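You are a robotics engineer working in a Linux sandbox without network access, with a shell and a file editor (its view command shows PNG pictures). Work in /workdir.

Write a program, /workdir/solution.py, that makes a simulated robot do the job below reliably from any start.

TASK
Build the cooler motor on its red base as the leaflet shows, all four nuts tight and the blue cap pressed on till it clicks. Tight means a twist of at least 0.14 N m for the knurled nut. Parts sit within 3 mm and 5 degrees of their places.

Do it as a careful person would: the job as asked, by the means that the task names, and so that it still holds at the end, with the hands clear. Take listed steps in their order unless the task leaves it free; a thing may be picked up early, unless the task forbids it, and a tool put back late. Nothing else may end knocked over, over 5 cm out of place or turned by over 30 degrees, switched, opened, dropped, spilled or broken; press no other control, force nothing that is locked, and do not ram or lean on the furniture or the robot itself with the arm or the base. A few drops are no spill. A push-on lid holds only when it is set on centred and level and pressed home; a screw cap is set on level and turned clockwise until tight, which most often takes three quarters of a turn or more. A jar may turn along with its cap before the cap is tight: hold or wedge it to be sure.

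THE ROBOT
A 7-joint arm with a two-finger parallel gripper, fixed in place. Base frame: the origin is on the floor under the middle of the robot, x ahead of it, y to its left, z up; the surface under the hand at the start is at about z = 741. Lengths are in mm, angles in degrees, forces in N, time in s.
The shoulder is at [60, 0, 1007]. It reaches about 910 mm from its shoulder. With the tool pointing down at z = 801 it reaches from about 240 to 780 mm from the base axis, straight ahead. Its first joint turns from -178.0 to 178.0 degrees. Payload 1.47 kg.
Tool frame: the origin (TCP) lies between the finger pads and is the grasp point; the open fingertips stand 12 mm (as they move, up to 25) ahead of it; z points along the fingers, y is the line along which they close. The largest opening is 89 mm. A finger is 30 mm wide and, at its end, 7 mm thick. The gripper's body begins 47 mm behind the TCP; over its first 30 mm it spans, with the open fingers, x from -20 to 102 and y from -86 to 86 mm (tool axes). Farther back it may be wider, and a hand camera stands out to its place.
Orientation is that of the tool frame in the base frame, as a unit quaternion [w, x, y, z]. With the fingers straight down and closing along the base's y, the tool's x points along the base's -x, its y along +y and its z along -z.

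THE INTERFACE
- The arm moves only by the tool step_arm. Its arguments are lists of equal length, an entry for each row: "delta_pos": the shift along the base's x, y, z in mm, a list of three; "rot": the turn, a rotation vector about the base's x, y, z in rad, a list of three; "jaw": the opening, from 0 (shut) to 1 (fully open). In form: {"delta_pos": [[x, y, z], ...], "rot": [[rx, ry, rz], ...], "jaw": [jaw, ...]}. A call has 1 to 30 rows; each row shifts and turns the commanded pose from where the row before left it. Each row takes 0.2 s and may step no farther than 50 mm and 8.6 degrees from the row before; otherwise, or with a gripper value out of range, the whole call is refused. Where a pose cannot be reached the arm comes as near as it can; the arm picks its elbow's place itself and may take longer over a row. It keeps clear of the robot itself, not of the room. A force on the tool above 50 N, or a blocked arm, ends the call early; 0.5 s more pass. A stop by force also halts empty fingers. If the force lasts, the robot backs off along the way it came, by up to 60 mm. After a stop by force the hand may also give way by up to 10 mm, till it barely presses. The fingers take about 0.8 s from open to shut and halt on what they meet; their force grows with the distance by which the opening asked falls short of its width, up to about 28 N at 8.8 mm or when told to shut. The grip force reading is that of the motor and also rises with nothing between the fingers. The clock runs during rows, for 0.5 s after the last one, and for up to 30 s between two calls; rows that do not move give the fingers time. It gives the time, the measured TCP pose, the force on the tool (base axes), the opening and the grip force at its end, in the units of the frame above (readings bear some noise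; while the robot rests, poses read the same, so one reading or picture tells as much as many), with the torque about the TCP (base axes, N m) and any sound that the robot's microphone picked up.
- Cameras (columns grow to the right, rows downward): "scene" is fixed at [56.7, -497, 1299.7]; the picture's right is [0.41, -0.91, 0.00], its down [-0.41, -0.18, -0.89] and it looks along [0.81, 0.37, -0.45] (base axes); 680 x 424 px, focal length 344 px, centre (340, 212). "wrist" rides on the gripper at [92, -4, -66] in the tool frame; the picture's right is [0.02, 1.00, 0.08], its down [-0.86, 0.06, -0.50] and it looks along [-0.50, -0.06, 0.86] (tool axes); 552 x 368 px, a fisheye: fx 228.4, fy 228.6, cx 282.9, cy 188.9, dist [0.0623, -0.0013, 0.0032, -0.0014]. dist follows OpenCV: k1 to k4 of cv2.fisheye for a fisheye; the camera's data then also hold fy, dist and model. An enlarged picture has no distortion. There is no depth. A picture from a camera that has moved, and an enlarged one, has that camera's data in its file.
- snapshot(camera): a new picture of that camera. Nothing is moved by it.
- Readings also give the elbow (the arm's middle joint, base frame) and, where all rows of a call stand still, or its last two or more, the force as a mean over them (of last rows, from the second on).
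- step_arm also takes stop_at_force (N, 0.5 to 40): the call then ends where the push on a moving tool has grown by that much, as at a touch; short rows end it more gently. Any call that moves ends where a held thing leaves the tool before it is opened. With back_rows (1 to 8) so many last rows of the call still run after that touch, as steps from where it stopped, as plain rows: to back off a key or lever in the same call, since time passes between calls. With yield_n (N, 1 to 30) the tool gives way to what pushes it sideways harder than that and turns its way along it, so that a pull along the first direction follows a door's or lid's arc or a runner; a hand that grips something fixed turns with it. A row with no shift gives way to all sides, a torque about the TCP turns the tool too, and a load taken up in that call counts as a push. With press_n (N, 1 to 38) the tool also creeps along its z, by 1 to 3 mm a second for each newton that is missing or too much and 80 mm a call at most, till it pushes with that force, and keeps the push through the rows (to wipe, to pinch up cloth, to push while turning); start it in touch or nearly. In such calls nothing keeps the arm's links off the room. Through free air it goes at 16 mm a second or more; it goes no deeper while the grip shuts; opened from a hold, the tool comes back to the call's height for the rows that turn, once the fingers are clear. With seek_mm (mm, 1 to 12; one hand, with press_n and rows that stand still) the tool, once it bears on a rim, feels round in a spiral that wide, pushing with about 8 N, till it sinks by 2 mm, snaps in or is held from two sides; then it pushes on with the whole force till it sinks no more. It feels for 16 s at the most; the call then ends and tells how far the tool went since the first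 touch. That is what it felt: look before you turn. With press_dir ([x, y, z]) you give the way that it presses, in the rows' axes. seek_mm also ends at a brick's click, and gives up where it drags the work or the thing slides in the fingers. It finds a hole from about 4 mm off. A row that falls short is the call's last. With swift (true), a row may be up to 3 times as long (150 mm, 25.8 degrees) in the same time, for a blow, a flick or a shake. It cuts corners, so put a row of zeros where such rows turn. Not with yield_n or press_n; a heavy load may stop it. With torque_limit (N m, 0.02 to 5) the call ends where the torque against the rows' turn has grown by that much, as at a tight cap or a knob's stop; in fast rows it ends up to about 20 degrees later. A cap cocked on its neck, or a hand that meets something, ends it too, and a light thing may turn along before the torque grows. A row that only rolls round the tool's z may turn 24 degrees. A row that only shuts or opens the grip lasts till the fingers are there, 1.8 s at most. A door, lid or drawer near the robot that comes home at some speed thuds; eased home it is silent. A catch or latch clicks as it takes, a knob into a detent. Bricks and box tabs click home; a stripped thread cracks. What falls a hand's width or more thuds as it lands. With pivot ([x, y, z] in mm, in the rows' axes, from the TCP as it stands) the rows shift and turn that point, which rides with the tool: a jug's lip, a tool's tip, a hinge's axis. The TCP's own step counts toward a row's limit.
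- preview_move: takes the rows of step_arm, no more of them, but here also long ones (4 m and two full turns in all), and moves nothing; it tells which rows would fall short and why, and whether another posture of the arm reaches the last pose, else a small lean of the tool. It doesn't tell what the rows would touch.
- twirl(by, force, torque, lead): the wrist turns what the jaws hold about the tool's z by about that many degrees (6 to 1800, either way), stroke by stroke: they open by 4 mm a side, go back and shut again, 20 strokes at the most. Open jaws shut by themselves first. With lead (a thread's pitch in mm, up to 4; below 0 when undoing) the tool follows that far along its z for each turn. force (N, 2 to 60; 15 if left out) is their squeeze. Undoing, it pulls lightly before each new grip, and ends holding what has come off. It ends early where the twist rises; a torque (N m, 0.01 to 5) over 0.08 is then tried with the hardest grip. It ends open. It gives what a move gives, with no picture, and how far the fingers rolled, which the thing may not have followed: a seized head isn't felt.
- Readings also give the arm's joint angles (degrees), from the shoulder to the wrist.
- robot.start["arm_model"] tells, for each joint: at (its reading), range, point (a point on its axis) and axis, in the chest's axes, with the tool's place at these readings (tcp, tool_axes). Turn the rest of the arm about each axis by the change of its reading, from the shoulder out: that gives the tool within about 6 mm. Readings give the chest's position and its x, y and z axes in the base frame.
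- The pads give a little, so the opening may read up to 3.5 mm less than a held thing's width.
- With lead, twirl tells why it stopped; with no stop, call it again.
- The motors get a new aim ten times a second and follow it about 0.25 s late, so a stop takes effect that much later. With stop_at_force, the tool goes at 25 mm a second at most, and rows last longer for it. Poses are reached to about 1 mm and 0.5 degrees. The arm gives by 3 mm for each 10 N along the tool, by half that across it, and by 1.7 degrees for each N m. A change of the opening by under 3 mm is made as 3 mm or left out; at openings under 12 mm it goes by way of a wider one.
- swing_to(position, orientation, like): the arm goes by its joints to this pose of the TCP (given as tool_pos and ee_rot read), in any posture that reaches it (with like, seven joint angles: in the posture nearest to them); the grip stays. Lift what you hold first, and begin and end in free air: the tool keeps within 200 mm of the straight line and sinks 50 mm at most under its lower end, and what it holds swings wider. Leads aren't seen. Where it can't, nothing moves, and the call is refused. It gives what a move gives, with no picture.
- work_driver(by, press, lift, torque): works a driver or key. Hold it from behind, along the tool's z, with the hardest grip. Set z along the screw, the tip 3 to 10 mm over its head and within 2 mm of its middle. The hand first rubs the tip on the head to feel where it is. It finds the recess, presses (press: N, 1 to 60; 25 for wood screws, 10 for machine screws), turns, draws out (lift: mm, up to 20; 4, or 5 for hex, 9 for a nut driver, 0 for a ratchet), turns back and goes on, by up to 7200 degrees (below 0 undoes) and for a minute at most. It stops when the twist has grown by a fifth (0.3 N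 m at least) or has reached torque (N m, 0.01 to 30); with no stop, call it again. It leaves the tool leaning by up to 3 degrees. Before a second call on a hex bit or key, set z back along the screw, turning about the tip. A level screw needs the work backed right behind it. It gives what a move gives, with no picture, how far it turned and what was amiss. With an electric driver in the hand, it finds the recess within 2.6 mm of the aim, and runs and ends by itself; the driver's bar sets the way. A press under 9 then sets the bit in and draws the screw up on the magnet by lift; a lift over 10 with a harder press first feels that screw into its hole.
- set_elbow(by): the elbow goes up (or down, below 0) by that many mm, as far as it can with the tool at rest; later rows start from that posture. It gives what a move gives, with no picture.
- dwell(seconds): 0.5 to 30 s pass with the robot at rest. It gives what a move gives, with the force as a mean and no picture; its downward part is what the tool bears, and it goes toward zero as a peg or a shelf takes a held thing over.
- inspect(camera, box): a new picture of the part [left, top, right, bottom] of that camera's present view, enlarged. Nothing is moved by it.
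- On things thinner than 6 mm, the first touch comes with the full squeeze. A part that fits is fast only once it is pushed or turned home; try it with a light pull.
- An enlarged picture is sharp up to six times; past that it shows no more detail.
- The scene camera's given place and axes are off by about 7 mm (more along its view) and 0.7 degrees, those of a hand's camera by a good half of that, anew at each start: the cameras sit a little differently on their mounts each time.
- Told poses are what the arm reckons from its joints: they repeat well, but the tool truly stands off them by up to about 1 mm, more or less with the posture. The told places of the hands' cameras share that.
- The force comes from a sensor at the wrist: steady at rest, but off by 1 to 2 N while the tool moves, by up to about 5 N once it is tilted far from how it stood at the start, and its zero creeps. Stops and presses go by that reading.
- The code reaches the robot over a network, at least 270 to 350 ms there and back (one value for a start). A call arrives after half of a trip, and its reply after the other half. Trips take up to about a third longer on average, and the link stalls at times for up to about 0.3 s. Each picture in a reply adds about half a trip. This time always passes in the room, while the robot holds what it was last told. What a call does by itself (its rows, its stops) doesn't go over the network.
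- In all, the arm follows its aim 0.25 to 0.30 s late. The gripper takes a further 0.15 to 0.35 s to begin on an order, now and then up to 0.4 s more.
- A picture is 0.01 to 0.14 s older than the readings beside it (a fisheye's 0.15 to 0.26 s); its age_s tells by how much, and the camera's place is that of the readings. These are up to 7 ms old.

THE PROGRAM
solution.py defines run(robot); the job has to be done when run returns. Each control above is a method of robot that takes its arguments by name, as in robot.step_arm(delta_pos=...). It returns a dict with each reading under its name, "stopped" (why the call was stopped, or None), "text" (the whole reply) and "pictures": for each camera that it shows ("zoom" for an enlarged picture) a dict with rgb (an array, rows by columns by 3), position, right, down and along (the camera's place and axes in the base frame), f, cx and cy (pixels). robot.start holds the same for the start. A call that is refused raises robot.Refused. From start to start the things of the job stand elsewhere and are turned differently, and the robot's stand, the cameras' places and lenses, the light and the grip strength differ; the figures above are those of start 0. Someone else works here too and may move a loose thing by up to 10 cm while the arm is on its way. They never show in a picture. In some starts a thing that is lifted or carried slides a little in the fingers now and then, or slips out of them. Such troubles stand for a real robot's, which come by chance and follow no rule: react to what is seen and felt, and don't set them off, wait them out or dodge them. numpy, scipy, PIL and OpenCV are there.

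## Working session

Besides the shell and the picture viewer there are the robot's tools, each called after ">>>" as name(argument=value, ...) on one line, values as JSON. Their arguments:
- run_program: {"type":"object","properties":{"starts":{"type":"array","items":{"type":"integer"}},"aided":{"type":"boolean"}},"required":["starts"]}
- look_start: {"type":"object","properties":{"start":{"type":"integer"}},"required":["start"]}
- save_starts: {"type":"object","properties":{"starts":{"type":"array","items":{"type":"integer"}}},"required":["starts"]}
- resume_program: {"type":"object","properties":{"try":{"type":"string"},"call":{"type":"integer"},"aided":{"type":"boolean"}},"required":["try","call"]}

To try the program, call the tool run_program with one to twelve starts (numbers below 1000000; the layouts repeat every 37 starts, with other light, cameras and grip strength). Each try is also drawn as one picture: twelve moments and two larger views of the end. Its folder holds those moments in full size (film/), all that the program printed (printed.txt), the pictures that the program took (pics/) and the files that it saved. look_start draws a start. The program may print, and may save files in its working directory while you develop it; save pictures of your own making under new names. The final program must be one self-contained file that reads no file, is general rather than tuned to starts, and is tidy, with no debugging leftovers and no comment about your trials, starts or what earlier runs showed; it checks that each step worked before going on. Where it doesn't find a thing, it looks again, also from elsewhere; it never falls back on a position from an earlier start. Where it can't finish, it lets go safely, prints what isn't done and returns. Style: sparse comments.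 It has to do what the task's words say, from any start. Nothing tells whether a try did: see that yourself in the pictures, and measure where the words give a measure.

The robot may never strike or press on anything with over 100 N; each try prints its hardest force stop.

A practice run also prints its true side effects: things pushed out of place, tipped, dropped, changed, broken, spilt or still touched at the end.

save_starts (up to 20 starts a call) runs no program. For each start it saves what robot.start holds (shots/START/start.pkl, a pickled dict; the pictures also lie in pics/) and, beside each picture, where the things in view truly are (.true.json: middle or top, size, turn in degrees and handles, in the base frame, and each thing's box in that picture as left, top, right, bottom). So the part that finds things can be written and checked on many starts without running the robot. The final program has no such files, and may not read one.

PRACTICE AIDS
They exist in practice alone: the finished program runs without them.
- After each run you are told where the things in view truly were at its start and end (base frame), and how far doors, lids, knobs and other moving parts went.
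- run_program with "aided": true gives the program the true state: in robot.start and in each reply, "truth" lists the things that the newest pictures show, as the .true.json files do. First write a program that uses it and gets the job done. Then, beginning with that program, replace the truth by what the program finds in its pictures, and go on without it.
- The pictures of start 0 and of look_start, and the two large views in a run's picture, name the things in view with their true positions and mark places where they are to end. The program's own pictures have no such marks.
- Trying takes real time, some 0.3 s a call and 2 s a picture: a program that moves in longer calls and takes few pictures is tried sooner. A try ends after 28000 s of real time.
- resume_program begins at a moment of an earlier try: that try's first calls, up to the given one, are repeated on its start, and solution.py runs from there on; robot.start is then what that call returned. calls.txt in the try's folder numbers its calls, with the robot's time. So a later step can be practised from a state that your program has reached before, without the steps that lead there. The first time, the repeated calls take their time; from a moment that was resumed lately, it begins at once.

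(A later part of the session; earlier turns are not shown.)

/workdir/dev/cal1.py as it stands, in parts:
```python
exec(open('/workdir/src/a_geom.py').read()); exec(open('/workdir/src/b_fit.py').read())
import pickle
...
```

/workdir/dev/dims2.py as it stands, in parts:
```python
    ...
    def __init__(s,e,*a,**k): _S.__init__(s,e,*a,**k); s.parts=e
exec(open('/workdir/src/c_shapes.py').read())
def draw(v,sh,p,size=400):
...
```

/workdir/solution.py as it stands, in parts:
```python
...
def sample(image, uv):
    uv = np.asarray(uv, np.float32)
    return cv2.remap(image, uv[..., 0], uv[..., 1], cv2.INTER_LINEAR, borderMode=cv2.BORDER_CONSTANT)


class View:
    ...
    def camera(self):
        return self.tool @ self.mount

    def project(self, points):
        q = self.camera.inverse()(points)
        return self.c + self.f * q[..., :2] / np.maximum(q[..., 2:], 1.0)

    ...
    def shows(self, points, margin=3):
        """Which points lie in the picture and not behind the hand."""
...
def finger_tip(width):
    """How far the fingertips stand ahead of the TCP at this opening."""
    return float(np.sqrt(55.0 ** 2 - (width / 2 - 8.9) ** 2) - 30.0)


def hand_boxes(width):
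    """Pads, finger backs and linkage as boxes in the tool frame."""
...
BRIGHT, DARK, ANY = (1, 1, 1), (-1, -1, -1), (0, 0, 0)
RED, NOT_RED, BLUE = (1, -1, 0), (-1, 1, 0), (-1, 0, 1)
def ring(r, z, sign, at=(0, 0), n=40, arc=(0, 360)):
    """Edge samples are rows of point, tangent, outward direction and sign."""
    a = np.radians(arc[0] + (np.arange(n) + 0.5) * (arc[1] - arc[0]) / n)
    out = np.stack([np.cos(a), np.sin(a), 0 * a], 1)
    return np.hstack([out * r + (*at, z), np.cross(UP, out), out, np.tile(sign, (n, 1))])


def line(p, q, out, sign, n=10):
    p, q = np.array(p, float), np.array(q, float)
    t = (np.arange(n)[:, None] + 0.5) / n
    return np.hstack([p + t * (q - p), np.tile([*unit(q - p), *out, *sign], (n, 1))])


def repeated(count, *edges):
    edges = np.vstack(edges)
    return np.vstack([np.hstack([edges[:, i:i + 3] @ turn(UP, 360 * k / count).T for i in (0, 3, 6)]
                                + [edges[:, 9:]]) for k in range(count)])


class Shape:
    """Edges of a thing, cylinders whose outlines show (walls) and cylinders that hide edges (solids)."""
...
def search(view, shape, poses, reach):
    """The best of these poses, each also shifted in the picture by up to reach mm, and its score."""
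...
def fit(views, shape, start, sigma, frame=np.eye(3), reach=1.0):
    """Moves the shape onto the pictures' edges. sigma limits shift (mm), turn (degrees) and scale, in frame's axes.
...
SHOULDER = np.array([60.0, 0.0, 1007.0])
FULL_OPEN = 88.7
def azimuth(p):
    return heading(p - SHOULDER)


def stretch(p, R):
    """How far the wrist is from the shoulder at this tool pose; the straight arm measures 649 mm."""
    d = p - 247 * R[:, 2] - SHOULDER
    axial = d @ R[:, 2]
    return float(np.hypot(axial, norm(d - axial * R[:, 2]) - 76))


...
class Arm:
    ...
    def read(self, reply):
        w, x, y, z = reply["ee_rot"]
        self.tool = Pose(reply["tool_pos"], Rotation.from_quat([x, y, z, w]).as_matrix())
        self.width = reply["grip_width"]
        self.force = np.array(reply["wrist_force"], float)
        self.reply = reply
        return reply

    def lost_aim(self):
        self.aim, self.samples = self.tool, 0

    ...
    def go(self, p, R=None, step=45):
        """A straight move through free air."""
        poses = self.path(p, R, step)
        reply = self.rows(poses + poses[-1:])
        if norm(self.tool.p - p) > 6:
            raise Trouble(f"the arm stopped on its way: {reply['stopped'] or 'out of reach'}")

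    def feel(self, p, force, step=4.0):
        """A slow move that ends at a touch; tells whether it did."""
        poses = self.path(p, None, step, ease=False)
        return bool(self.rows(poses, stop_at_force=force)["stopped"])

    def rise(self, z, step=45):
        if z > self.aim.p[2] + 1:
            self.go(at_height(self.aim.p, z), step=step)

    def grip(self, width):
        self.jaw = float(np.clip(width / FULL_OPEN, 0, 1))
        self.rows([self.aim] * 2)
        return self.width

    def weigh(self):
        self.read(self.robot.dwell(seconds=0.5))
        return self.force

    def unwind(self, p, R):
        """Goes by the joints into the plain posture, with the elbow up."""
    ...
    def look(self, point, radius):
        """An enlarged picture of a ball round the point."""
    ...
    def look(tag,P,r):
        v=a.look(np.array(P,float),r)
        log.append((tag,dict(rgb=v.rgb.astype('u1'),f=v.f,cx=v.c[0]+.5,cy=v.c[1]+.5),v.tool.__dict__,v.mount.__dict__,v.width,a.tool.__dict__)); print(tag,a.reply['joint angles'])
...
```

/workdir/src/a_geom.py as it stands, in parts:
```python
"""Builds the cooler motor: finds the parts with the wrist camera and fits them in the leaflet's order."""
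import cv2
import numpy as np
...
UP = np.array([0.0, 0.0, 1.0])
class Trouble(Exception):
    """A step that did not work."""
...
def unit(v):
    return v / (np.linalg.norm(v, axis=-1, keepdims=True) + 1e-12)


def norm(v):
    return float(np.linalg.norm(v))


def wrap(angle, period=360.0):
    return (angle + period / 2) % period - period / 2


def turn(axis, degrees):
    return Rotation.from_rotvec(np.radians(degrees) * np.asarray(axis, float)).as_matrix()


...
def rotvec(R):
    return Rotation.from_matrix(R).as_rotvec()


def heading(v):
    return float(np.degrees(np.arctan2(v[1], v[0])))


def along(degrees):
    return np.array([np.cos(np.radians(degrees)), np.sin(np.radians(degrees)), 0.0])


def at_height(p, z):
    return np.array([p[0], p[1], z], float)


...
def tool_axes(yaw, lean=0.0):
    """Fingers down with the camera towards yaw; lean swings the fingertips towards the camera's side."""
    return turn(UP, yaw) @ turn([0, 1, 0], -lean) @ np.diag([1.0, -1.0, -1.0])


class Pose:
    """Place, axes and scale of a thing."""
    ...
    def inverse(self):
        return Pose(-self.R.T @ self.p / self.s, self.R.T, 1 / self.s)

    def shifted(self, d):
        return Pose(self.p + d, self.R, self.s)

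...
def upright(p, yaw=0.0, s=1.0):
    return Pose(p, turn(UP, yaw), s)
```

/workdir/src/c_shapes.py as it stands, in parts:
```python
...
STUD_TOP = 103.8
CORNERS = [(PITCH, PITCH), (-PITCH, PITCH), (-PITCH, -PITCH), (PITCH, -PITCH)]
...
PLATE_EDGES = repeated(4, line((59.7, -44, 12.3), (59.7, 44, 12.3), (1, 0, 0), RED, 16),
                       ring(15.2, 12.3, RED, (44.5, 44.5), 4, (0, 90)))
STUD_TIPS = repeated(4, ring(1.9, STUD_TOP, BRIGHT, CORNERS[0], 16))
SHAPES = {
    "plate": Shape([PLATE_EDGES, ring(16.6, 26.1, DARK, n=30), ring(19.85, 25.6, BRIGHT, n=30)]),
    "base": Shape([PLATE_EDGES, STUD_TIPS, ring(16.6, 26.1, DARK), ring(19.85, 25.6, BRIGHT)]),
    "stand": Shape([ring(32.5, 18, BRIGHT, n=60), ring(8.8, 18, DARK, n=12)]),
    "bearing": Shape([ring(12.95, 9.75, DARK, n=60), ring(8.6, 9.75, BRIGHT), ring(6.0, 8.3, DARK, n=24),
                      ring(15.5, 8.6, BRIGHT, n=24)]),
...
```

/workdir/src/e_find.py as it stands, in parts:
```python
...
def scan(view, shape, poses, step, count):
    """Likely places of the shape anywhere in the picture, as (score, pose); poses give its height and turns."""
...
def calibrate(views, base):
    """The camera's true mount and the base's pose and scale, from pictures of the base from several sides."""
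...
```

View /workdir/pics/a.png

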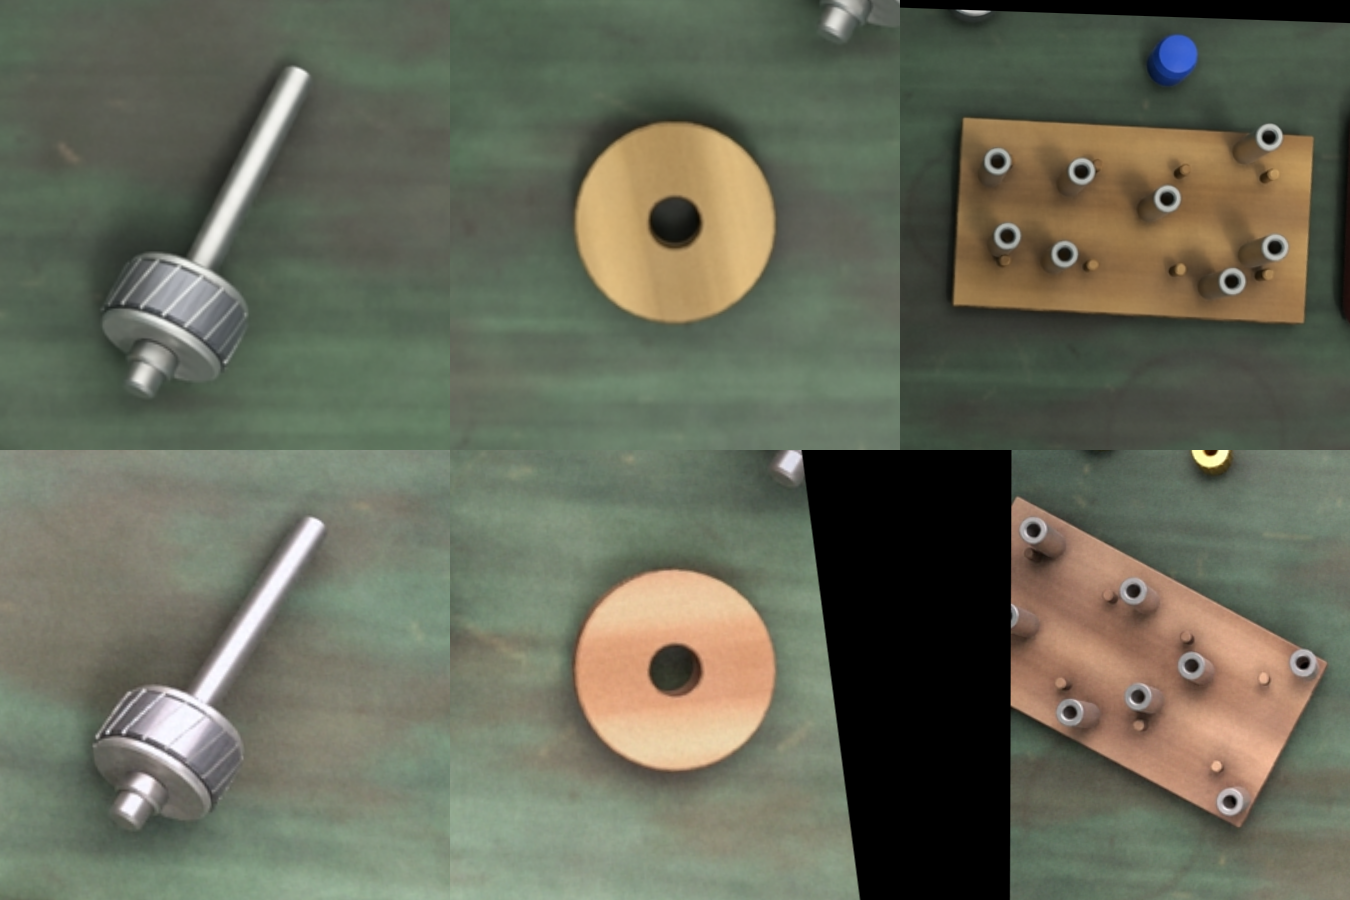

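```bash
cd /workdir && python3 - <<'EOF'
s=open('src/c_shapes.py').read()
s=s.replace('''    "stand": Shape([ring(32.5, 18, BRIGHT, n=60), ring(8.8, 18, DARK, n=12)]),
''','''    "stud": Shape([ring(1.9, 0, BRIGHT), ring(2.9, -1.5, ANY, n=16)], [(0, 0, 2.9, -14, -2, ANY)], [(0, 0, 1.9, -9, 0)]),
    "shaft": Shape([ring(4.33, 0, BRIGHT), ring(5.85, -1.5, ANY, n=20)], [(0, 0, 5.85, -10, -2, ANY)], [(0, 0, 4.33, -9, 0)]),
    "stand": Shape([ring(33.3, 17.9, RED, n=60), ring(8.6, 17.9, DARK, n=16)]),
    "board": Shape([repeated(2, line((45.7, -85, 9.5), (45.7, 85, 9.5), (1, 0, 0), RED, 30),
                             line((-45, 85.3, 9.5), (45, 85.3, 9.5), (0, 1, 0), RED, 20))]),
''').replace("ring(19.85, 25.6, BRIGHT)]),\n    \"stud\"","ring(19.85, 25.6, BRIGHT)]),\n    \"stud\"")
s+='''
# width: where it is gripped; grip: the fingertips' height on it; period: its symmetry, 0 if it is round.
Part = namedtuple("Part", "count radius height width grip period")
PARTS = {
    "board": Part(1, 97, 20, 0, 0, 180),
    "stand": Part(1, 33.5, 18, 0, 0, 0),
    "fan": Part(1, 50, 20.8, 29, 12, 45),
    "stator": Part(1, 54, 41, 80.4, 11, 90),
    "bracket": Part(1, 54, 13.6, 40.4, 7, 90),
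    "rotor": Part(1, 22.5, 128, 11.7, 93, 0),
    "bearing": Part(2, 15.3, 9.75, 30.5, 4, 0),
    "nut": Part(4, 10, 11.85, 19.6, 4.5, 0),
    "cap": Part(1, 10.7, 18, 21.4, 3, 0),
    "spacer": Part(8, 6.3, 26.6, 12.5, 13.5, 0),
    "sleeve": Part(1, 9.2, 17.3, 18.4, 6, 0),
}
BOARD_TOP = 9.6

# Heights of the fitted parts' undersides above the underside of the base.
LEVELS = {"lower bearing": 19.6, "lower spacer": 12.7, "stator": 27.3, "rotor": 18.0, "upper spacer": 56.3,
          "bracket": 82.9, "upper bearing": 88.7, "nut": 88.7, "sleeve": 98.4, "fan": 115.7, "cap": 136.5}

'''
open('src/c_shapes.py','w').write(s)
s=open('src/a_geom.py').read()
s=s.replace("import cv2","from collections import namedtuple\n\nimport cv2")
open('src/a_geom.py','w').write(s)
EOF
cat >> src/e_find.py <<'EOF'

def colour(view, pose, r, z):
    points = pose(ring(r, z, ANY)[:, :3])
    points = points[view.shows(points)]
    if not len(points):
        return np.ones(3)
    return np.median(sample(view.rgb, view.project(points)[None])[0], axis=0) + 4


def colour_fits(view, kind, pose):
    """Whether the thing's colour, set against that of the table, suits its kind."""
    table = np.median(view.rgb[::8, ::8].reshape(-1, 3), axis=0) + 4
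    probe = {"plate": (50, 12), "bracket": (18.5, 13.5), "nut": (6.5, 11.8), "cap": (6, 16), "sleeve": (6, 16)}
    if kind not in probe:
        return True
    r, g, b = colour(view, pose, *probe[kind])
    if kind == "nut":
        return (r + g) / 2 > 1.12 * b or b > 215
    if kind == "cap":
        return b > 1.35 * r
    if kind == "sleeve":
        return g < 0.9 * colour(view, pose, 22, 0)[1] and g < table[1]
    return r > 1.3 * g


def find_leaflet(views, z):
    """The two ends of the leaflet's foot: the longest straight step from table to paper."""
    step = 2.0
    x, y = np.meshgrid(np.arange(600, 1100, step), np.arange(-520, 520, step), indexing="ij")
    points = np.stack([x, y, np.full_like(x, z)], -1)
    light, nearest = np.full(x.shape, np.nan, np.float32), np.full(x.shape, np.inf)
    for view in views:
        distance = np.linalg.norm(points - view.camera.p, axis=-1)
        better = view.shows(points) & (distance < nearest)
        light[better] = np.log(sample(view.rgb, view.project(points)).min(-1) + 10)[better]
        nearest[better] = distance[better]
    light = ndimage.median_filter(light, 3)
    longest, ends = 250 / step, None
    u, v = np.meshgrid(np.arange(-160, 160, step), np.arange(-480, 480, step), indexing="ij")
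    for yaw in np.arange(-45, 45, 1.0):
        grid = np.array([830, 0, z]) + u[..., None] * along(yaw) + v[..., None] * along(yaw + 90)
        image = ndimage.map_coordinates(light, [(grid[..., 0] - 600) / step, (grid[..., 1] + 520) / step],
                                        order=0, cval=np.nan)
        rises = np.minimum(image[7:-2], image[9:]) - np.maximum(image[3:-6], image[:-9]) > 0.25
        rises = ndimage.binary_closing(rises, np.ones((1, 8)))
        runs, count = ndimage.label(rises, [[0, 0, 0], [1, 1, 1], [0, 0, 0]])
        for rows, columns in ndimage.find_objects(runs):
            if columns.stop - columns.start > longest:
                longest = columns.stop - columns.start
                ends = grid[rows.start + 5, [columns.start, columns.stop - 1]]
    return ends

EOF
cat > src/f_room.py <<'EOF'

# ---------------------------------------------------------------- room for the hand

def box_points(low, high, step):
    axes = [np.linspace(a, b, int(np.ceil((b - a) / step)) + 1) for a, b in zip(low, high)]
    points = np.stack(np.meshgrid(*axes), -1).reshape(-1, 3)
    return points[((points == low) | (points == high)).any(1)]


@lru_cache(maxsize=64)
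def hand_points(width):
    body = [((-25, -52, -85), (25, 52, -48)), ((-38, -50, -155), (38, 50, -85)), ((-58, -18, -123), (-33, 18, -84))]
    return np.vstack([box_points(low, high, 8) for low, high in hand_boxes(width)]
                     + [box_points(np.array(low, float), np.array(high, float), 13) for low, high in body])


def hand_balls(tool, width, mount):
    """The hand, its camera and the forearm as rows of centre and radius."""
    hand = tool(hand_points(round(width)))
    housing = mount([0, 0, -13])
    balls = [(*tool(housing), 20), (*tool([0, 0, -175]), 48)]
    balls += [(*tool(housing + t * (np.array([35, 0, -125]) - housing)), 11) for t in (0.35, 0.6, 0.85)]
    flange = tool([0, 0, -247])
    inward = SHOULDER - flange
    wrist = flange + 76 * unit(inward - (inward @ tool.R[:, 2]) * tool.R[:, 2])
    balls += [(*flange, 55), (*wrist, 62), (*tool([0, 0, -210]), 46)]
    balls += [(*(wrist + k * unit(SHOULDER - wrist)), 58) for k in (60, 120, 180)]
    return np.vstack([np.c_[hand, np.zeros(len(hand))], balls])


def clearance(balls, columns):
    """The smallest gap between balls and columns that stand on the table (rows of x, y, radius and top)."""
    columns = columns[columns[:, 3] > (balls[:, 2] - balls[:, 3]).min() - 40]
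    if not len(columns):
        return 40.0
    side = np.hypot(balls[:, :1] - columns[:, 0], balls[:, 1:2] - columns[:, 1]) - columns[:, 2]
    over = balls[:, 2:3] - columns[:, 3]
    gap = np.where((side > 0) & (over > 0), np.hypot(side, over), np.maximum(side, over))
    return float(min(40.0, (gap - balls[:, 3:]).min()))


def columns_of(kind, pose):
    part = PARTS[kind]
    if pose.tilt > 20:
        radii = [(z, 7 if kind == "rotor" and not 12 < z < 45 else part.radius)
                 for z in np.linspace(0, part.height, int(part.height / 8) + 2)]
        return [(*pose([0, 0, z])[:2], r * pose.s, pose([0, 0, z])[2] + r * pose.s) for z, r in radii]
    local = {
        "board": [(x, y, 12, 10) for x in np.linspace(-36, 36, 5) for y in np.linspace(-76, 76, 10)]
                 + [(x, y, 4, 20) for x in (-23.5, 23.5) for y in (-63, -21, 21, 63)],
        "rotor": [(0, 0, 22.5, 41), (0, 0, 7, 128)],
        "fan": [(0, 0, 50, 10.5), (0, 0, 15, 21)],
        "stator": [(0, 0, 41, 41)] + [(x * 0.75, y * 0.75, 20, 29) for x, y in CORNERS],
        "bracket": [(0, 0, 21, 14)] + [(x * k, y * k, 9, 6) for x, y in CORNERS for k in (0.65, 1)],
    }.get(kind, [(0, 0, part.radius, part.height)])
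    return [(*pose([x, y, z])[:2], r * pose.s, pose([x, y, z])[2]) for x, y, r, z in local]


def leaflet_columns(ends):
    """The card leans back by about 30 degrees from its foot."""
    if ends is None:
        return []
    back = np.cross(unit(ends[1] - ends[0]), UP)
    return [(*(foot + (d + 12) * back)[:2], 16, foot[2] + 1.8 * d + 25)
            for foot in np.linspace(*ends, 22) for d in range(0, 160, 15)]

EOF
sed -i 's/^from collections import namedtuple/from collections import namedtuple\nfrom functools import lru_cache/' src/a_geom.py
cat > src/g_job.py <<'EOF'

# ---------------------------------------------------------------- the job

class Thing:
    def __init__(self, kind, pose):
        self.kind, self.pose = kind, pose


SURVEY = [((470, 0), [(520, 0)]), ((470, -280), [(520, -220), (520, -420)]), ((680, -260), [(790, -220), (790, -420)]),
          ((690, 0), [(790, 0), (650, 0)]), ((680, 260), [(790, 220), (790, 420)]), ((470, 280), [(520, 220), (520, 420)])]


class Job:
    def __init__(self, robot):
        self.arm = Arm(robot)
        self.table, self.scale = 741.0, 1.0
        self.base = self.leaflet = None
        self.things, self.done = [], []

    def level(self, name):
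        return self.base.p[2] + LEVELS[name] * self.scale

    def stud(self, k):
        return self.base([*CORNERS[k], STUD_TOP])

    def columns(self, but=None, motor=True):
        rows = leaflet_columns(self.leaflet)
        for thing in self.things:
            if thing is not but:
                rows += columns_of(thing.kind, thing.pose)
        if motor:
            local = [(x * k, y * k, 31, 13) for x, y in CORNERS for k in (1.1,)] + [(0, 0, 61, 13), (0, 0, 21, 30)]
            local += [(x, y, 10, STUD_TOP) for x, y in CORNERS]
            local += [column for name, column in (("stator", (0, 0, 48, 70)), ("rotor", (0, 0, 11, 147)),
                                                  ("bracket", (0, 0, 40, 98)), ("fan", (0, 0, 51, 137))) if name in self.done]
            rows += [(*self.base([x, y, z])[:2], r * self.scale, self.base([x, y, z])[2]) for x, y, r, z in local]
        return np.array(rows).reshape(-1, 4)

    def travel(self, p, R, hang=0.0):
        arm = self.arm
        high = self.table + 200 + hang
        arm.rise(high)
        over = at_height(p, max(high, p[2]))
        while stretch(over, R) > 640:
            over -= 3 * along(azimuth(over))
        arm.go(over, R)
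        joints = arm.reply["joint angles"]
        if abs(joints[2]) > 15 or arm.samples < 3:
            arm.unwind(over, R)
        if norm(over - p) > 0.5:
            arm.go(p, R)

    def survey(self):
        views, R = [], tool_axes(0, 25)
        self.arm.rise(self.table + 250)
        for i, (place, targets) in enumerate(SURVEY):
            (self.arm.go if i else self.arm.unwind)(at_height(place, self.table + 320), R)
            views += [self.arm.look(at_height(target, self.table), 165) for target in targets]
        return views

    def find_base(self, views):
        poses = [upright((0, 0, self.table), yaw, s) for yaw in range(0, 90, 6) for s in (0.96, 1, 1.04)]
        found = []
        for view in views:
            for _, pose in scan(view, SHAPES["plate"], poses, 2.5, 1):
                pose = fit([view], SHAPES["plate"], pose, [3, 3, 0, 0, 0, 5, 0.05], reach=5)
                if pose.share > 0.6 and colour_fits(view, "plate", pose):
                    found.append(pose)
        if not found:
            raise Trouble("the red base is not in view")
        return max(found, key=lambda pose: pose.score)

    def find_parts(self, views):
        self.things = []
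        for kind, part in PARTS.items():
            z = self.table + self.scale * BOARD_TOP * (kind == "spacer")
            poses = [upright((0, 0, z), yaw, self.scale) for yaw in range(0, part.period or 1, 5)]
            found = []
            for view in views:
                step = float(np.clip(part.radius / 25, 0.8, 2.5))
                found += [(score, pose, view) for score, pose in scan(view, SHAPES[kind], poses, step, part.count + 5)]
            fitted = []
            for _, pose, view in sorted(found, key=lambda f: -f[0]):
                if len(fitted) < 4 * part.count + 8 and self.is_free(kind, pose):
                    pose = fit([view], SHAPES[kind], search(view, SHAPES[kind], [pose], 3)[1], [3, 3, 0, 0, 0, 5, 0],
                               reach=min(3, 0.4 + part.radius / 25))
                    fitted.append((pose.score * min(1, pose.share / 0.8) * colour_fits(view, kind, pose), pose))
            for score, pose in sorted(fitted, key=lambda f: -f[0]):
                if score > 0.45 and self.is_free(kind, pose) and len(self.loose(kind)) < part.count:
                    self.things.append(Thing(kind, pose))

    def is_free(self, kind, pose):
        if self.leaflet is not None:
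            a, b = self.leaflet
            across = (pose.p - a) @ unit(b - a)
            if -5 < across < norm(b - a) + 5 and (pose.p - a) @ np.cross(unit(b - a), UP) > 0:
                return False
        if np.abs(self.base.inverse()(pose.p)[:2]).max() < 60:
            return False
        core = {"board": 0, "bracket": 21, "stator": 41}
        return all(norm((pose.p - other.pose.p)[:2]) > 0.8 * sum(core.get(k, PARTS[k].radius) for k in (kind, other.kind))
                   for other in self.things if other.kind != "board" and (kind, other.kind) != ("rotor", "stand"))

    def loose(self, kind):
        return [thing for thing in self.things if thing.kind == kind]

    def prepare(self):
        arm = self.arm
        arm.grip(FULL_OPEN)
        tiles = self.survey()
        base = self.find_base(tiles)
        outward, views, mounts = azimuth(base.p), [], []
        for out, side, up, spin, lean in [(-60, 60, 240, 0, 0), (-30, 0, 210, 80, 0), (-90, 0, 240, 160, 0), (-20, 0, 290, 60, 20),
                                          (-20, -70, 210, 0, 22), (-30, 20, 200, -80, 0), (-20, -40, 210, -160, 0), (-75, 0, 185, 0, 0)]:
            p = base.p + out * along(outward) + side * along(outward + 90) + up * UP
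            R = tool_axes(outward, lean) @ turn(UP, -spin)
            while stretch(p, R) > 625:
                p -= 5 * along(outward)
            arm.unwind(p, R)
            arm.weigh()
            views.append(arm.look(base([0, 0, 50]), 95))
            mounts.append(arm.tool.inverse() @ views[-1].tool @ arm.told_mount)
        told = Pose(np.mean([m.p for m in mounts], axis=0), Rotation.from_matrix([m.R for m in mounts]).mean().as_matrix())
        for view in views + tiles:
            view.tool = view.tool @ arm.told_mount @ told.inverse()
        arm.told_mount = told
        arm.mount, self.base, error = calibrate(views, base)
        log("calibrated", arm.mount.p - told.p, self.base.p, self.base.yaw, self.base.s, error)
        self.table, self.scale = self.base.p[2], self.base.s
        for view in tiles:
            view.mount = arm.mount
        self.leaflet = find_leaflet(tiles, self.table)
        self.find_parts(tiles)
        log("leaflet", self.leaflet, [(t.kind, t.pose.p[:2].round().tolist(), round(t.pose.score, 2)) for t in self.things])

    # ------------------------------------------------------------ picking

    def opening(self, kind):
        return min(FULL_OPEN, PARTS[kind].width * self.scale + 9)

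    def grasp_pose(self, thing, yaw, lean):
        part = PARTS[thing.kind]
        R = tool_axes(yaw, lean)
        tip = finger_tip(part.width * self.scale)
        offset = -min(12.5, lean)
        floor = thing.pose([0, 0, part.grip]) + (15 + offset) * np.sin(np.radians(lean)) * UP
        if lean and thing.kind in ("bearing", "nut", "cap", "sleeve"):
            floor[2] -= part.grip - 1.5
        return Pose(floor - R @ [offset, 0, tip], R)

    def plan_grasp(self, thing):
        part, columns = PARTS[thing.kind], self.columns(but=thing)
        outward = azimuth(thing.pose.p)
        for lean in (0, 12, 20, 28, 35, 41, 47, 53):
            spins = np.arange(-150, 151, 10) if not lean else np.arange(-50, 51, 10)
            if thing.kind == "stator" or part.period and not lean:
                spins = wrap(thing.pose.yaw - outward + np.arange(0, 360, 90 if thing.kind == "stator" else 45))
            options = []
            for spin in spins[np.abs(spins) < (151 if not lean else 61)]:
                tool = self.grasp_pose(thing, outward + spin, lean)
                if max(stretch(tool.p, tool.R), stretch(tool.p + 70 * UP, tool.R)) > 638:
                    continue
                gap = clearance(hand_balls(tool, self.opening(thing.kind), self.arm.mount), columns)
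                top = thing.pose([0, 0, part.height])
                sight = np.linspace(top, tool(self.arm.mount.p) + 35 * UP, 16)[2:]
                view = clearance(np.c_[sight, np.full(len(sight), 6)], columns)
                if gap > 2.5:
                    options.append((min(gap, 12) + 0.5 * min(view, 2) - abs(spin) / 40 - lean, outward + spin, lean))
            if options:
                return max(options)
        return -np.inf, None, None

    def spot(self, kind, pose, reach, views=()):
        """Looks at a loose part near pose and gives its pose."""
        part, shape = PARTS[kind], SHAPES[kind]
        view = self.arm.look(pose([0, 0, part.height * 0.6]), max(part.radius, part.height * 0.42) + 4 + reach)
        turns = np.arange(-6, 7, 3) if part.period and reach > 3 else [0]
        _, found = search(view, shape, [Pose(pose.p, turn(UP, a) @ pose.R, pose.s) for a in turns], reach)
        found = fit([view, *views], shape, found, [3, 3, 0.7, 0, 0, 5, 0], reach=0.5 + part.radius / 40)
        note("spot " + kind, view, shape, found, pose)
        return found, view

    def in_hand(self, kind, held, slack=1.0):
        part, shape = PARTS[kind], SHAPES[kind]
        guess = self.arm.tool @ held
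        view = self.arm.look(guess([0, 0, part.height * 0.55]), max(part.radius, part.height * 0.55) + 7)
        guess = view.tool @ held
        _, found = search(view, shape, [guess], 2)
        found = fit([view], shape, found, [slack, slack, slack, 0.2, slack, 1 if part.period else 0, 0], view.tool.R)
        note("hand " + kind, view, shape, found, guess)
        return view.tool.inverse() @ found

    def pick(self, kind):
        arm, part = self.arm, PARTS[kind]
        plans = [(self.plan_grasp(thing), thing) for thing in self.loose(kind)]
        (merit, yaw, lean), thing = max(plans, key=lambda plan: plan[0][0])
        log("pick", kind, thing.pose.p, merit, yaw, lean)
        tool = self.grasp_pose(thing, yaw, lean)
        arm.jaw = self.opening(kind) / FULL_OPEN
        self.travel(tool.p + 70 * UP, tool.R)
        before = thing.pose
        thing.pose, view = self.spot(kind, thing.pose, 8)
        if part.period:
            yaw += wrap(thing.pose.yaw - before.yaw, part.period)
        tool = self.grasp_pose(thing, yaw, lean)
        arm.go(tool.p + (part.height - part.grip + 8) * UP, tool.R)
        if arm.feel(tool.p, 5):
            log("touched", arm.tool.p - tool.p)
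            arm.go(arm.aim.p + UP)
        thing.pose, view = self.spot(kind, thing.pose, 3, [view])
        arm.grip(0)
        log("grip", arm.width, arm.reply["grasp_force"], arm.force, arm.tool.p - view.tool.p)
        held = view.tool.inverse() @ thing.pose
        held.p[1] = 0
        self.in_hand(kind, held)
        self.things.remove(thing)
        arm.go(arm.aim.p + 45 * UP, step=20)
        seen = self.in_hand(kind, held)
        log("held", held.p, seen.p, np.degrees(rotvec(seen.R @ held.R.T)), "weight", arm.force)
        if lean:
            self.set_down(kind, held, lean)
            return self.pick(kind)
        return held

    def set_down(self, kind, held, lean):
        arm, columns = self.arm, self.columns()
        places = [SHOULDER[:2] + r * along(a)[:2] for r in range(480, 660, 20) for a in range(-45, 46, 3)]
        def merit(p):
            gap = (np.hypot(*(columns[:, :2] - p).T) - columns[:, 2] - 0.5 * (columns[:, 3] - self.table)).min() - PARTS[kind].radius
            return min(gap, 45) - 0.03 * norm(p - arm.tool.p[:2])
        place = at_height(max(places, key=merit), self.table)
        R = tool_axes(azimuth(place), lean)
        p = place - R @ held.p
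        self.travel(p + 10 * UP, R, 10)
        arm.feel(p - 3 * UP, 4, 2)
        log("set down", place, arm.tool.p - p, arm.reply["joint angles"])
        pose = arm.tool @ held
        arm.grip(self.opening(kind))
        self.things.append(Thing(kind, upright(at_height(pose.p, self.table), pose.yaw, self.scale)))
        arm.go(arm.aim.p + 40 * UP, step=20)

    # ------------------------------------------------------------ fitting

    def locate_base(self):
        view = self.arm.look(self.base([0, 0, 70]), 80)
        solids = [(0, 0, 46, 39, 56)] if "stator" in self.done else []
        shape = Shape([PLATE_EDGES, STUD_TIPS], solids=solids + [(0, 0, 51, 115, 120)] * ("fan" in self.done))
        _, found = search(view, shape, [self.base], 3)
        found = fit([view], shape, found, [3, 3, 0, 0, 0, 3, 0], reach=1.5)
        note("base", view, shape, found, self.base)
        self.base = found

    def locate_tip(self, name, guess, reach):
        view = self.arm.look(guess, 10 + reach)
        guess = Pose(guess, s=self.scale)
        _, found = search(view, SHAPES[name], [guess], reach)
        found = fit([view], SHAPES[name], found, [3, 3, 0, 0, 0, 0, 0], reach=0.5)
        note(name, view, SHAPES[name], found, guess)
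        return found.p

    def fitting_yaw(self, kind, held, k):
        outward = azimuth(self.base.p)
        period = PARTS[kind].period
        if period:
            return outward + wrap(self.base.yaw - (Pose([0, 0, 0], tool_axes(0)) @ held).yaw - outward, period)
        if k is None:
            return outward + wrap(self.base.yaw - outward, 90)
        diagonal = heading(self.stud(k) - self.base.p)
        turns = (-25, 0, 25, 152, 208) if "rotor" in self.done else (0, 90, 180, 270)
        return outward + min((wrap(diagonal + a - outward) for a in turns), key=abs)

    def fit_part(self, name, k):
        arm, s = self.arm, self.scale
        kind = name.split()[-1]
        part = PARTS[kind]
        held = self.pick(kind)
        on_shaft = name in ("bracket", "upper bearing", "sleeve", "fan", "cap")
        R = tool_axes(self.fitting_yaw(kind, held, k))
        top = self.level("rotor") + 128 * s if "rotor" in self.done else self.stud(0)[2]
        centre = self.base.p if k is None else self.stud(k)
        self.travel(at_height(self.base.p, top + 18) - R @ held.p - 75 * R[:, 0], R, part.grip)
        self.locate_base()
        R = tool_axes(self.fitting_yaw(kind, held, k))
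        entry = centre = self.base.p
        if k is not None:
            entry = centre = self.locate_tip("stud", self.stud(k), 1.5)
        if on_shaft:
            entry = self.locate_tip("shaft", at_height(centre, top), 8)
        seen = self.in_hand(kind, held)
        log("held", held.p, seen.p, np.degrees(rotvec(seen.R @ held.R.T)))
        mouth = {"lower bearing": self.base.p[2] + 26.1 * s, "stator": self.stud(0)[2] - 12 * s,
                 "rotor": self.level("lower bearing") + 9.75 * s + 15}.get(name, entry[2])
        offset = R @ held.p
        arm.go(at_height(entry, top + 18) - offset, R)
        arm.go(at_height(entry, mouth + 4) - offset)
        goal = self.level(name) + {"lower bearing": 3.2, "upper bearing": 4.2, "lower spacer": 12}.get(name, -2)
        if name == "nut":
            goal = mouth - 8
        stopped = False
        if on_shaft and name != "cap":
            stopped = arm.feel(at_height(entry, mouth - 8) - offset, 8, 2)
            log("entry", stopped, (arm.tool @ held).p - at_height(entry, mouth), arm.force)
            if not stopped:
                stopped = arm.feel(at_height(centre, max(goal, mouth - 25)) - offset, 8)
        if not stopped:
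            stopped = arm.feel(at_height(centre, goal) - offset, 8, 3)
        log("down", stopped, "level", ((arm.tool @ held).p - at_height(centre, self.base.p[2])) / s, arm.force, arm.reply.get("sound"))
        if name == "nut":
            for _ in range(5):
                arm.read(arm.robot.twirl(by=1800, force=20, torque=0.2, lead=1.0))
                log("twirl", ((arm.tool @ held).p - at_height(centre, self.base.p[2])) / s, arm.reply["text"])
                if arm.reply["stopped"]:
                    break
            arm.lost_aim()
        if name == "cap":
            arm.rows([arm.aim] * 10, press_n=36)
            log("press", ((arm.tool @ held).p - at_height(centre, self.base.p[2])) / s, arm.reply["text"])
        arm.grip(min(FULL_OPEN, part.width * s + 7))
        arm.go(arm.aim.p + 60 * UP, step=20)
        guess = upright(at_height(centre, self.level(name)), self.base.yaw, s)
        view = arm.look(guess([0, 0, part.height * 0.6]), max(part.radius, part.height * 0.42) + 12)
        _, found = search(view, SHAPES[kind], [guess.shifted(z * UP) for z in np.arange(-4, 12, 0.5)], 0.3)
        found = fit([view], SHAPES[kind], found, [0.1, 0.1, 3, 0, 0, 1, 0])
        note("fitted " + name, view, SHAPES[kind], found, guess)
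        self.done.append(name)

    def steps(self):
        studs = sorted(range(4), key=lambda k: -norm(self.stud(k) - SHOULDER))
        return [(name, k) for name in LEVELS for k in (studs if name.endswith(("spacer", "nut")) else [None])]

EOF
cat > dev/tail.py <<'EOF'
import pickle,os,time,traceback
np.set_printoptions(suppress=True,precision=2,linewidth=200)
LOG=open('log.txt','w'); NOTES=[]; CALLS=[0]; T0=time.time(); SIM=[0]
def log(*a):
    print('[%d %.0fs %.0fr]'%(CALLS[0],SIM[0],time.time()-T0),*[round(float(x),3) if isinstance(x,float) else x for x in a],file=LOG,flush=True)
def packv(v): return dict(pic=dict(rgb=v.rgb.astype('u1'),f=v.f,cx=v.c[0]+.5,cy=v.c[1]+.5),tool=v.tool.__dict__,mount=v.mount.__dict__,w=v.width)
def note(tag,view,shape,found,guess):
    log('  #%d'%len(NOTES),tag,'score %.2f share %.2f'%(found.score,found.share),'d(tool)',(found.p-guess.p)@view.tool.R,'rot',np.degrees(rotvec(found.R@guess.R.T))@view.tool.R)
    NOTES.append((tag,packv(view),shape.__dict__,found.__dict__,guess.__dict__))
class Spy:
    def __init__(s,r): s.r=r; s.start=r.start; s.Refused=r.Refused
    def __getattr__(s,n):
        def f(**k):
            o=getattr(s.r,n)(**k); CALLS[0]+=1; SIM[0]=o.get('time',SIM[0])
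            for key in o:
                if 'sound' in key or 'heard' in key or 'microphone' in key: log('   SOUND',key,o[key])
            return o
        return f
def enc(x):
    if isinstance(x,Pose): return ('P',x.__dict__)
    if isinstance(x,Thing): return ('T',{k:enc(v) for k,v in x.__dict__.items()})
    if isinstance(x,list): return [enc(v) for v in x]
    return x
def dec(x):
    if isinstance(x,tuple) and len(x)==2 and isinstance(x[0],str) and x[0] in ('P','T'):
        o=object.__new__(Pose if x[0]=='P' else Thing); o.__dict__.update({k:dec(v) for k,v in x[1].items()}); return o
    if isinstance(x,list): return [dec(v) for v in x]
    return x
def run(robot):
    job=Job(Spy(robot)); states={}
    try:
        if robot.start['time']>1:
            st=pickle.load(open(RESUME+'/states.pkl','rb')); st=st[min(st,key=lambda t:abs(t-robot.start['time']))]
            job.arm.mount,job.arm.told_mount=dec(st.pop('mounts')); job.__dict__.update({k:dec(v) for k,v in st.items()})
        else: job.prepare()
        for name,k in job.steps()[len(job.done):LAST]:
            job.arm.weigh()
            states[SIM[0]]=dict({k:enc(v) for k,v in job.__dict__.items() if k!='arm'},mounts=enc([job.arm.mount,job.arm.told_mount]))
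            log('=====',name,k)
            job.fit_part(name,k)
    except Exception: log(traceback.format_exc())
    pickle.dump(NOTES,open('notes.pkl','wb')); pickle.dump(states,open('states.pkl','wb'))
EOF
cat > dev/mk.sh <<'EOF'
#!/bin/bash
# usage: mk.sh LAST [RESUME_RUN]
cd /workdir; (cat src/*.py dev/tail.py; echo "LAST=$1; RESUME='/workdir/runs/$2'") > solution.py; python3 -m py_compile solution.py
EOF
chmod +x dev/mk.sh; dev/mk.sh 7
```

```text
(no output)
```

>>> run_program(starts=[0], aided=true)

```text
start 0: the program ran to its end; ended at 353 s after 182 calls; force stops 0; side effects: wm stator is still touched; picture: runs/010_start0/film.png
truly, at the start (base frame, mm): motor base middle [597.0, -34.0, 793.0], turned -88.0 degrees; sealed bearing middle [785.0, 108.0, 746.0], turned -67.0 degrees; sealed bearing middle [722.0, 193.0, 746.0], turned -78.0 degrees; stud spacer middle [576.0, 204.0, 764.0], turned -118.0 degrees; stud spacer middle [550.0, 153.0, 764.0], turned 134.0 degrees; stud spacer middle [573.0, 112.0, 764.0], turned -122.0 degrees; stud spacer middle [546.0, 93.0, 764.0], turned 80.0 degrees; stud spacer middle [600.0, 196.0, 764.0], turned 86.0 degrees; stud spacer middle [623.0, 168.0, 764.0], turned 132.0 degrees; stud spacer middle [601.0, 108.0, 764.0], turned 9.0 degrees; stud spacer middle [599.0, 78.0, 764.0], turned 132.0 degrees; rewound stator middle [531.0, -167.0, 762.0], turned -93.0 degrees; motor rotor middle [522.0, -324.0, 806.0], turned -114.0 degrees; bearing bracket middle [673.0, -199.0, 748.0], turned -123.0 degrees; shaft sleeve middle [751.0, 147.0, 750.0], turned -81.0 degrees; cooling fan middle [672.0, -339.0, 751.0], turned -68.0 degrees
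truly, at the end (base frame, mm): motor base middle [597.0, -34.0, 793.0], turned -88.0 degrees; sealed bearing middle [785.0, 108.0, 746.0], turned -67.0 degrees; sealed bearing middle [598.0, -34.0, 770.0], turned -73.0 degrees; stud spacer middle [576.0, 204.0, 764.0], turned -118.0 degrees; stud spacer middle [564.0, -3.0, 767.0], turned 63.0 degrees; stud spacer middle [573.0, 112.0, 764.0], turned -122.0 degrees; stud spacer middle [628.0, -1.0, 767.0], turned 24.0 degrees; stud spacer middle [600.0, 196.0, 764.0], turned 86.0 degrees; stud spacer middle [630.0, -65.0, 767.0], turned 119.0 degrees; stud spacer middle [601.0, 108.0, 764.0], turned 9.0 degrees; stud spacer middle [566.0, -67.0, 767.0], turned 35.0 degrees; rewound stator middle [606.0, -64.0, 862.0], turned -89.0 degrees; motor rotor middle [522.0, -324.0, 806.0], turned -114.0 degrees; bearing bracket middle [673.0, -199.0, 748.0], turned -123.0 degrees; shaft sleeve middle [751.0, 147.0, 750.0], turned -81.0 degrees; cooling fan middle [672.0, -339.0, 751.0], turned -68.0 degrees
```

```bash
cd /workdir && cat runs/010_start0/log.txt | cut -c1-900
```

```text
[43 66s 55r] calibrated [1.28 2.62 5.35] [597.66 -33.8  740.9 ] 1.702 1.011 0.1
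[43 66s 92r] leaflet [[ 808.06 -204.87  740.9 ]
 [ 844.84  215.53  740.9 ]] [('board', [585.0, 153.0], 0.74), ('stand', [511.0, -383.0], 0.94), ('fan', [673.0, -339.0], 0.93), ('stator', [532.0, -167.0], 0.89), ('bracket', [673.0, -198.0], 0.82), ('rotor', [522.0, -324.0], 0.84), ('bearing', [722.0, 194.0], 0.92), ('bearing', [785.0, 109.0], 0.91), ('nut', [741.0, 43.0], 0.95), ('nut', [715.0, 128.0], 0.95), ('nut', [690.0, 57.0], 0.94), ('nut', [692.0, 288.0], 0.93), ('cap', [728.0, -26.0], 0.51), ('spacer', [601.0, 109.0], 0.91), ('spacer', [546.0, 94.0], 0.9), ('spacer', [599.0, 79.0], 0.88), ('spacer', [573.0, 113.0], 0.87), ('spacer', [550.0, 154.0], 0.86), ('spacer', [623.0, 169.0], 0.8), ('spacer', [600.0, 197.0], 0.75), ('spacer', [576.0, 204.0], 0.72), ('sleeve', [751.0, 147.0], 0.76)]
[44 98s 106r] ===== lower bearing None
[44 98s 107r] pick bearing [721.82 193.63 740.9 ] 12.5 -3.692 0
[48 106s 111r]   #0 spot bearing score 0.83 share 1.00 d(tool) [-0.07  0.34 -0.23] rot [-0.    0.   -0.01]
[51 110s 114r]   #1 spot bearing score 0.69 share 1.00 d(tool) [-0.21  0.05  0.39] rot [ 0.   -0.    0.08]
[52 112s 115r] grip 30.8 28.0 [-0.2  0.   0.1] [0.18 0.2  0.17]
[53 112s 117r]   #2 hand bearing score 0.76 share 0.97 d(tool) [ 0.62 -0.09 -0.17] rot [ 0.06 -0.03 -0.  ]
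[55 115s 119r]   #3 hand bearing score 0.75 share 0.97 d(tool) [ 0.63 -0.08 -0.17] rot [ 0.04 -0.03 -0.  ]
[55 115s 119r] held [-0.36  0.   28.89] [ 0.27 -0.08 28.72] [ 0.04 -0.03 -0.  ] weight [-0.1  0.1 -0.1]
[59 123s 127r]   #4 base score 0.69 share 1.00 d(tool) [ 0.27 -0.02  0.  ] rot [-0.   -0.    0.04]
[60 123s 128r]   #5 hand bearing score 0.76 share 0.97 d(tool) [ 0.6  -0.08 -0.15] rot [ 0.06 -0.04 -0.  ]
[60 123s 128r] held [-0.36  0.   28.89] [ 0.24 -0.08 28.74] [ 0.06 -0.04 -0.  ]
[63 130s 134r] down False level [ 0.22  0.1  24.14] [-2.2 -0.4  4.1] None
[66 134s 138r]   #6 fitted lower bearing score 0.81 share 1.00 d(tool) [-0.35 -0.4  -3.84] rot [ 0.  0. -0.]
[67 136s 138r] ===== lower spacer 3
[67 136s 141r] pick spacer [622.66 168.96 750.61] 7.001 -13.286 0
[71 145s 146r]   #7 spot spacer score 0.77 share 1.00 d(tool) [ 0.18  0.23 -0.42] rot [ 0.   -0.    0.01]
[74 150s 148r]   #8 spot spacer score 0.71 share 1.00 d(tool) [-0.18  0.09  0.33] rot [-0.  0. -0.]
[75 152s 150r] grip 12.4 27.9 [-0.2  0.1  0.3] [0.08 0.01 0.21]
[76 152s 151r]   #9 hand spacer score 0.76 share 0.73 d(tool) [ 0.14 -0.07 -0.11] rot [-0.04 -0.6  -0.  ]
[78 155s 154r]   #10 hand spacer score 0.77 share 0.73 d(tool) [ 0.03 -0.07 -0.04] rot [-0.04 -0.65 -0.  ]
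[78 155s 154r] held [ 0.04  0.   38.69] [ 0.06 -0.07 38.64] [-0.04 -0.65 -0.  ] weight [-0.1  0.2 -0.2]
[82 162s 161r]   #11 base score 0.75 share 1.00 d(tool) [-0.05  0.23  0.  ] rot [-0.    0.   -0.01]
[83 162s 162r]   #12 stud score 0.89 share 1.00 d(tool) [-0.48  0.01  0.  ] rot [ 0.  0. -0.]
[84 162s 163r]   #13 hand spacer score 0.75 share 0.73 d(tool) [ 0.01 -0.07 -0.08] rot [-0.04 -0.73 -0.  ]
[84 162s 163r] held [ 0.04  0.   38.69] [ 0.05 -0.07 38.61] [-0.04 -0.73 -0.  ]
[87 175s 172r] down False level [ 0.39  0.3  25.24] [-0.4  0.4  0.3] None
[90 179s 175r]   #14 fitted lower spacer score 0.61 share 1.00 d(tool) [ 0.31  0.03 -0.49] rot [-0.  0.  0.]
[91 181s 176r] ===== lower spacer 0
[91 181s 178r] pick spacer [546.15  93.91 750.61] 4.984 0.933 0
[95 190s 184r]   #15 spot spacer score 0.83 share 1.00 d(tool) [ 0.67  0.63 -0.74] rot [-0. -0.  0.]
[98 195s 187r]   #16 spot spacer score 0.77 share 1.00 d(tool) [-0.11 -0.05  0.19] rot [-0.   -0.    0.01]
[99 198s 189r] grip 12.4 28.3 [0.1 0.1 0.1] [0.15 0.1  0.06]
[100 198s 190r]   #17 hand spacer score 0.76 share 0.76 d(tool) [-0.63 -0.09  0.29] rot [ 0.11 -0.65 -0.  ]
[102 200s 194r]   #18 hand spacer score 0.74 share 0.76 d(tool) [-0.7  -0.09  0.35] rot [ 0.09 -0.65 -0.  ]
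[102 200s 194r] held [ 0.08  0.   38.98] [-0.62 -0.09 39.33] [ 0.09 -0.65 -0.  ] weight [-0.5  0.1  0.2]
[106 208s 202r]   #19 base score 0.76 share 1.00 d(tool) [-0.03  0.16 -0.  ] rot [-0.   -0.   -0.03]
[107 208s 203r]   #20 stud score 0.88 share 1.00 d(tool) [-0.06  0.42 -0.  ] rot [ 0. -0.  0.]
[108 208s 204r]   #21 hand spacer score 0.74 share 0.76 d(tool) [-0.46 -0.04  0.19] rot [-0.02 -0.58 -0.  ]
[108 208s 204r] held [ 0.08  0.   38.98] [-0.38 -0.04 39.18] [-0.02 -0.58 -0.  ]
[111 221s 215r] down False level [ 0.28 -0.12 24.74] [-0.6  0.   0.1] None
[114 224s 219r]   #22 fitted lower spacer score 0.61 share 1.00 d(tool) [ 0.29 -0.17 -0.8 ] rot [ 0.  0. -0.]
[115 226s 219r] ===== lower spacer 2
[115 226s 222r] pick spacer [598.93  79.18 750.61] 4.432 68.358 0
[119 237s 228r]   #23 spot spacer score 0.79 share 1.00 d(tool) [-0.52  0.63 -0.29] rot [-0.  0. -0.]
[122 242s 232r]   #24 spot spacer score 0.74 share 1.00 d(tool) [-0.05  0.06  0.1 ] rot [ 0.   -0.    0.01]
[123 245s 233r] grip 12.1 28.0 [-0.4 -0.1  0.6] [-0.1   0.29  0.11]
[124 245s 235r]   #25 hand spacer score 0.72 share 0.73 d(tool) [-0.2  -0.1   0.11] rot [-0.03 -0.68 -0.  ]
[126 247s 239r]   #26 hand spacer score 0.66 share 0.73 d(tool) [-0.   -0.09  0.04] rot [-0.06 -0.36 -0.  ]
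[126 247s 239r] held [ 0.5   0.   38.89] [ 0.5  -0.09 38.93] [-0.06 -0.36 -0.  ] weight [-0.6  0.2  0. ]
[130 257s 250r]   #27 base score 0.74 share 1.00 d(tool) [ 0.09 -0.15 -0.  ] rot [-0.    0.   -0.02]
[131 257s 251r]   #28 stud score 0.83 share 1.00 d(tool) [-0.06 -0.35 -0.  ] rot [ 0. -0. -0.]
[132 257s 253r]   #29 hand spacer score 0.75 share 0.73 d(tool) [-0.25 -0.12  0.09] rot [ 0.01 -0.78 -0.  ]
[132 257s 253r] held [ 0.5   0.   38.89] [ 0.25 -0.12 38.98] [ 0.01 -0.78 -0.  ]
[135 270s 265r] down False level [-0.03 -0.51 24.84] [-0.5 -0.5 -0.1] None
[138 274s 269r]   #30 fitted lower spacer score 0.59 share 1.00 d(tool) [-0.   -0.33 -0.57] rot [ 0. -0.  0.]
[139 276s 270r] ===== lower spacer 1
[139 276s 271r] pick spacer [550.03 153.54 750.61] 4.114 17.397 0
[143 284s 277r]   #31 spot spacer score 0.81 share 1.00 d(tool) [ 0.58  0.24 -0.71] rot [-0.    0.    0.01]
[146 289s 280r]   #32 spot spacer score 0.55 share 1.00 d(tool) [ 0.23  0.41 -0.18] rot [-0.    0.    0.02]
[147 291s 282r] grip 12.1 28.5 [-0.7  0.3 -0.1] [-0.11  0.39 -0.07]
[148 291s 283r]   #33 hand spacer score 0.78 share 0.72 d(tool) [-0.37 -0.02  0.29] rot [-0.01 -0.55 -0.  ]
[150 294s 287r]   #34 hand spacer score 0.73 share 0.72 d(tool) [-0.54 -0.03  0.39] rot [ 0.   -0.62 -0.  ]
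[150 294s 287r] held [ 0.4   0.   38.68] [-0.14 -0.03 39.07] [ 0.   -0.62 -0.  ] weight [-0.7  0.1 -0.1]
[154 303s 296r]   #35 base score 0.76 share 1.00 d(tool) [-0.12  0.24 -0.  ] rot [0.   0.   0.01]
[155 303s 297r]   #36 stud score 0.69 share 1.00 d(tool) [ 0.33 -0.03 -0.  ] rot [ 0. -0. -0.]
[156 303s 298r]   #37 hand spacer score 0.73 share 0.72 d(tool) [-0.28 -0.04  0.23] rot [ 0.03 -0.53 -0.  ]
[156 303s 298r] held [ 0.4   0.   38.68] [ 0.11 -0.04 38.91] [ 0.03 -0.53 -0.  ]
[159 315s 316r] down False level [ 0.54 -0.19 24.94] [ 2.  -2.2  1.3] None
[162 319s 321r]   #38 fitted lower spacer score 0.61 share 1.00 d(tool) [ 0.14 -0.29 -0.64] rot [0. 0. 0.]
[163 321s 322r] ===== stator None
[163 321s 322r] pick stator [ 532.08 -166.54  740.9 ] 12.594 -3.196 0
[167 328s 327r]   #39 spot stator score 0.08 share 1.00 d(tool) [ 8.71 -8.58  0.02] rot [0.01 0.01 4.44]
[169 334s 330r] touched [ 0.17 -0.26 14.69]
[171 335s 332r]   #40 spot stator score 0.08 share 1.00 d(tool) [-3.19  1.77 -0.08] rot [ 0.    0.   -0.82]
[172 337s 334r] grip 22.9 27.7 [-1.5 -2.9  4.8] [ 0.31 -2.79  3.03]
[173 337s 336r]   #41 hand stator score 0.12 share 0.89 d(tool) [-2.24 -0.68 -0.08] rot [ 0.   -0.12 -0.29]
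[175 340s 340r]   #42 hand stator score 0.08 share 0.89 d(tool) [-3.04  0.21 -0.05] rot [-0.   -0.03  0.04]
[175 340s 340r] held [-3.37  0.   41.92] [-6.42  0.21 41.87] [-0.   -0.03  0.04] weight [-0.3 -0.1 -6.2]
[179 347s 348r]   #43 base score 0.70 share 1.00 d(tool) [-0.03 -0.28 -0.  ] rot [-0.   -0.    0.03]
[180 347s 350r]   #44 hand stator score 0.19 share 0.89 d(tool) [-3.22 -1.52 -0.07] rot [ 0.01 -0.12 -0.68]
[180 347s 350r] held [-3.37  0.   41.92] [-6.59 -1.52 41.85] [ 0.01 -0.12 -0.68]
[182 352s 355r] Traceback (most recent call last):
  File "solution.py", line 1097, in run
    job.fit_part(name,k)
    ~~~~~~~~~~~~^^^^^^^^
  File "solution.py", line 1022, in fit_part
    arm.go(at_height(entry, mouth + 4) - offset)
    ~~~~~~^^^^^^^^^^^^^^^^^^^^^^^^^^^^^^^^^^^^^^
  File "solution.py", line 476, in go
    raise Trouble(f"the arm stopped on its way: {reply['stopped'] or 'out of reach'}")
<run_path>.Trouble: the arm stopped on its way: out of reach
```

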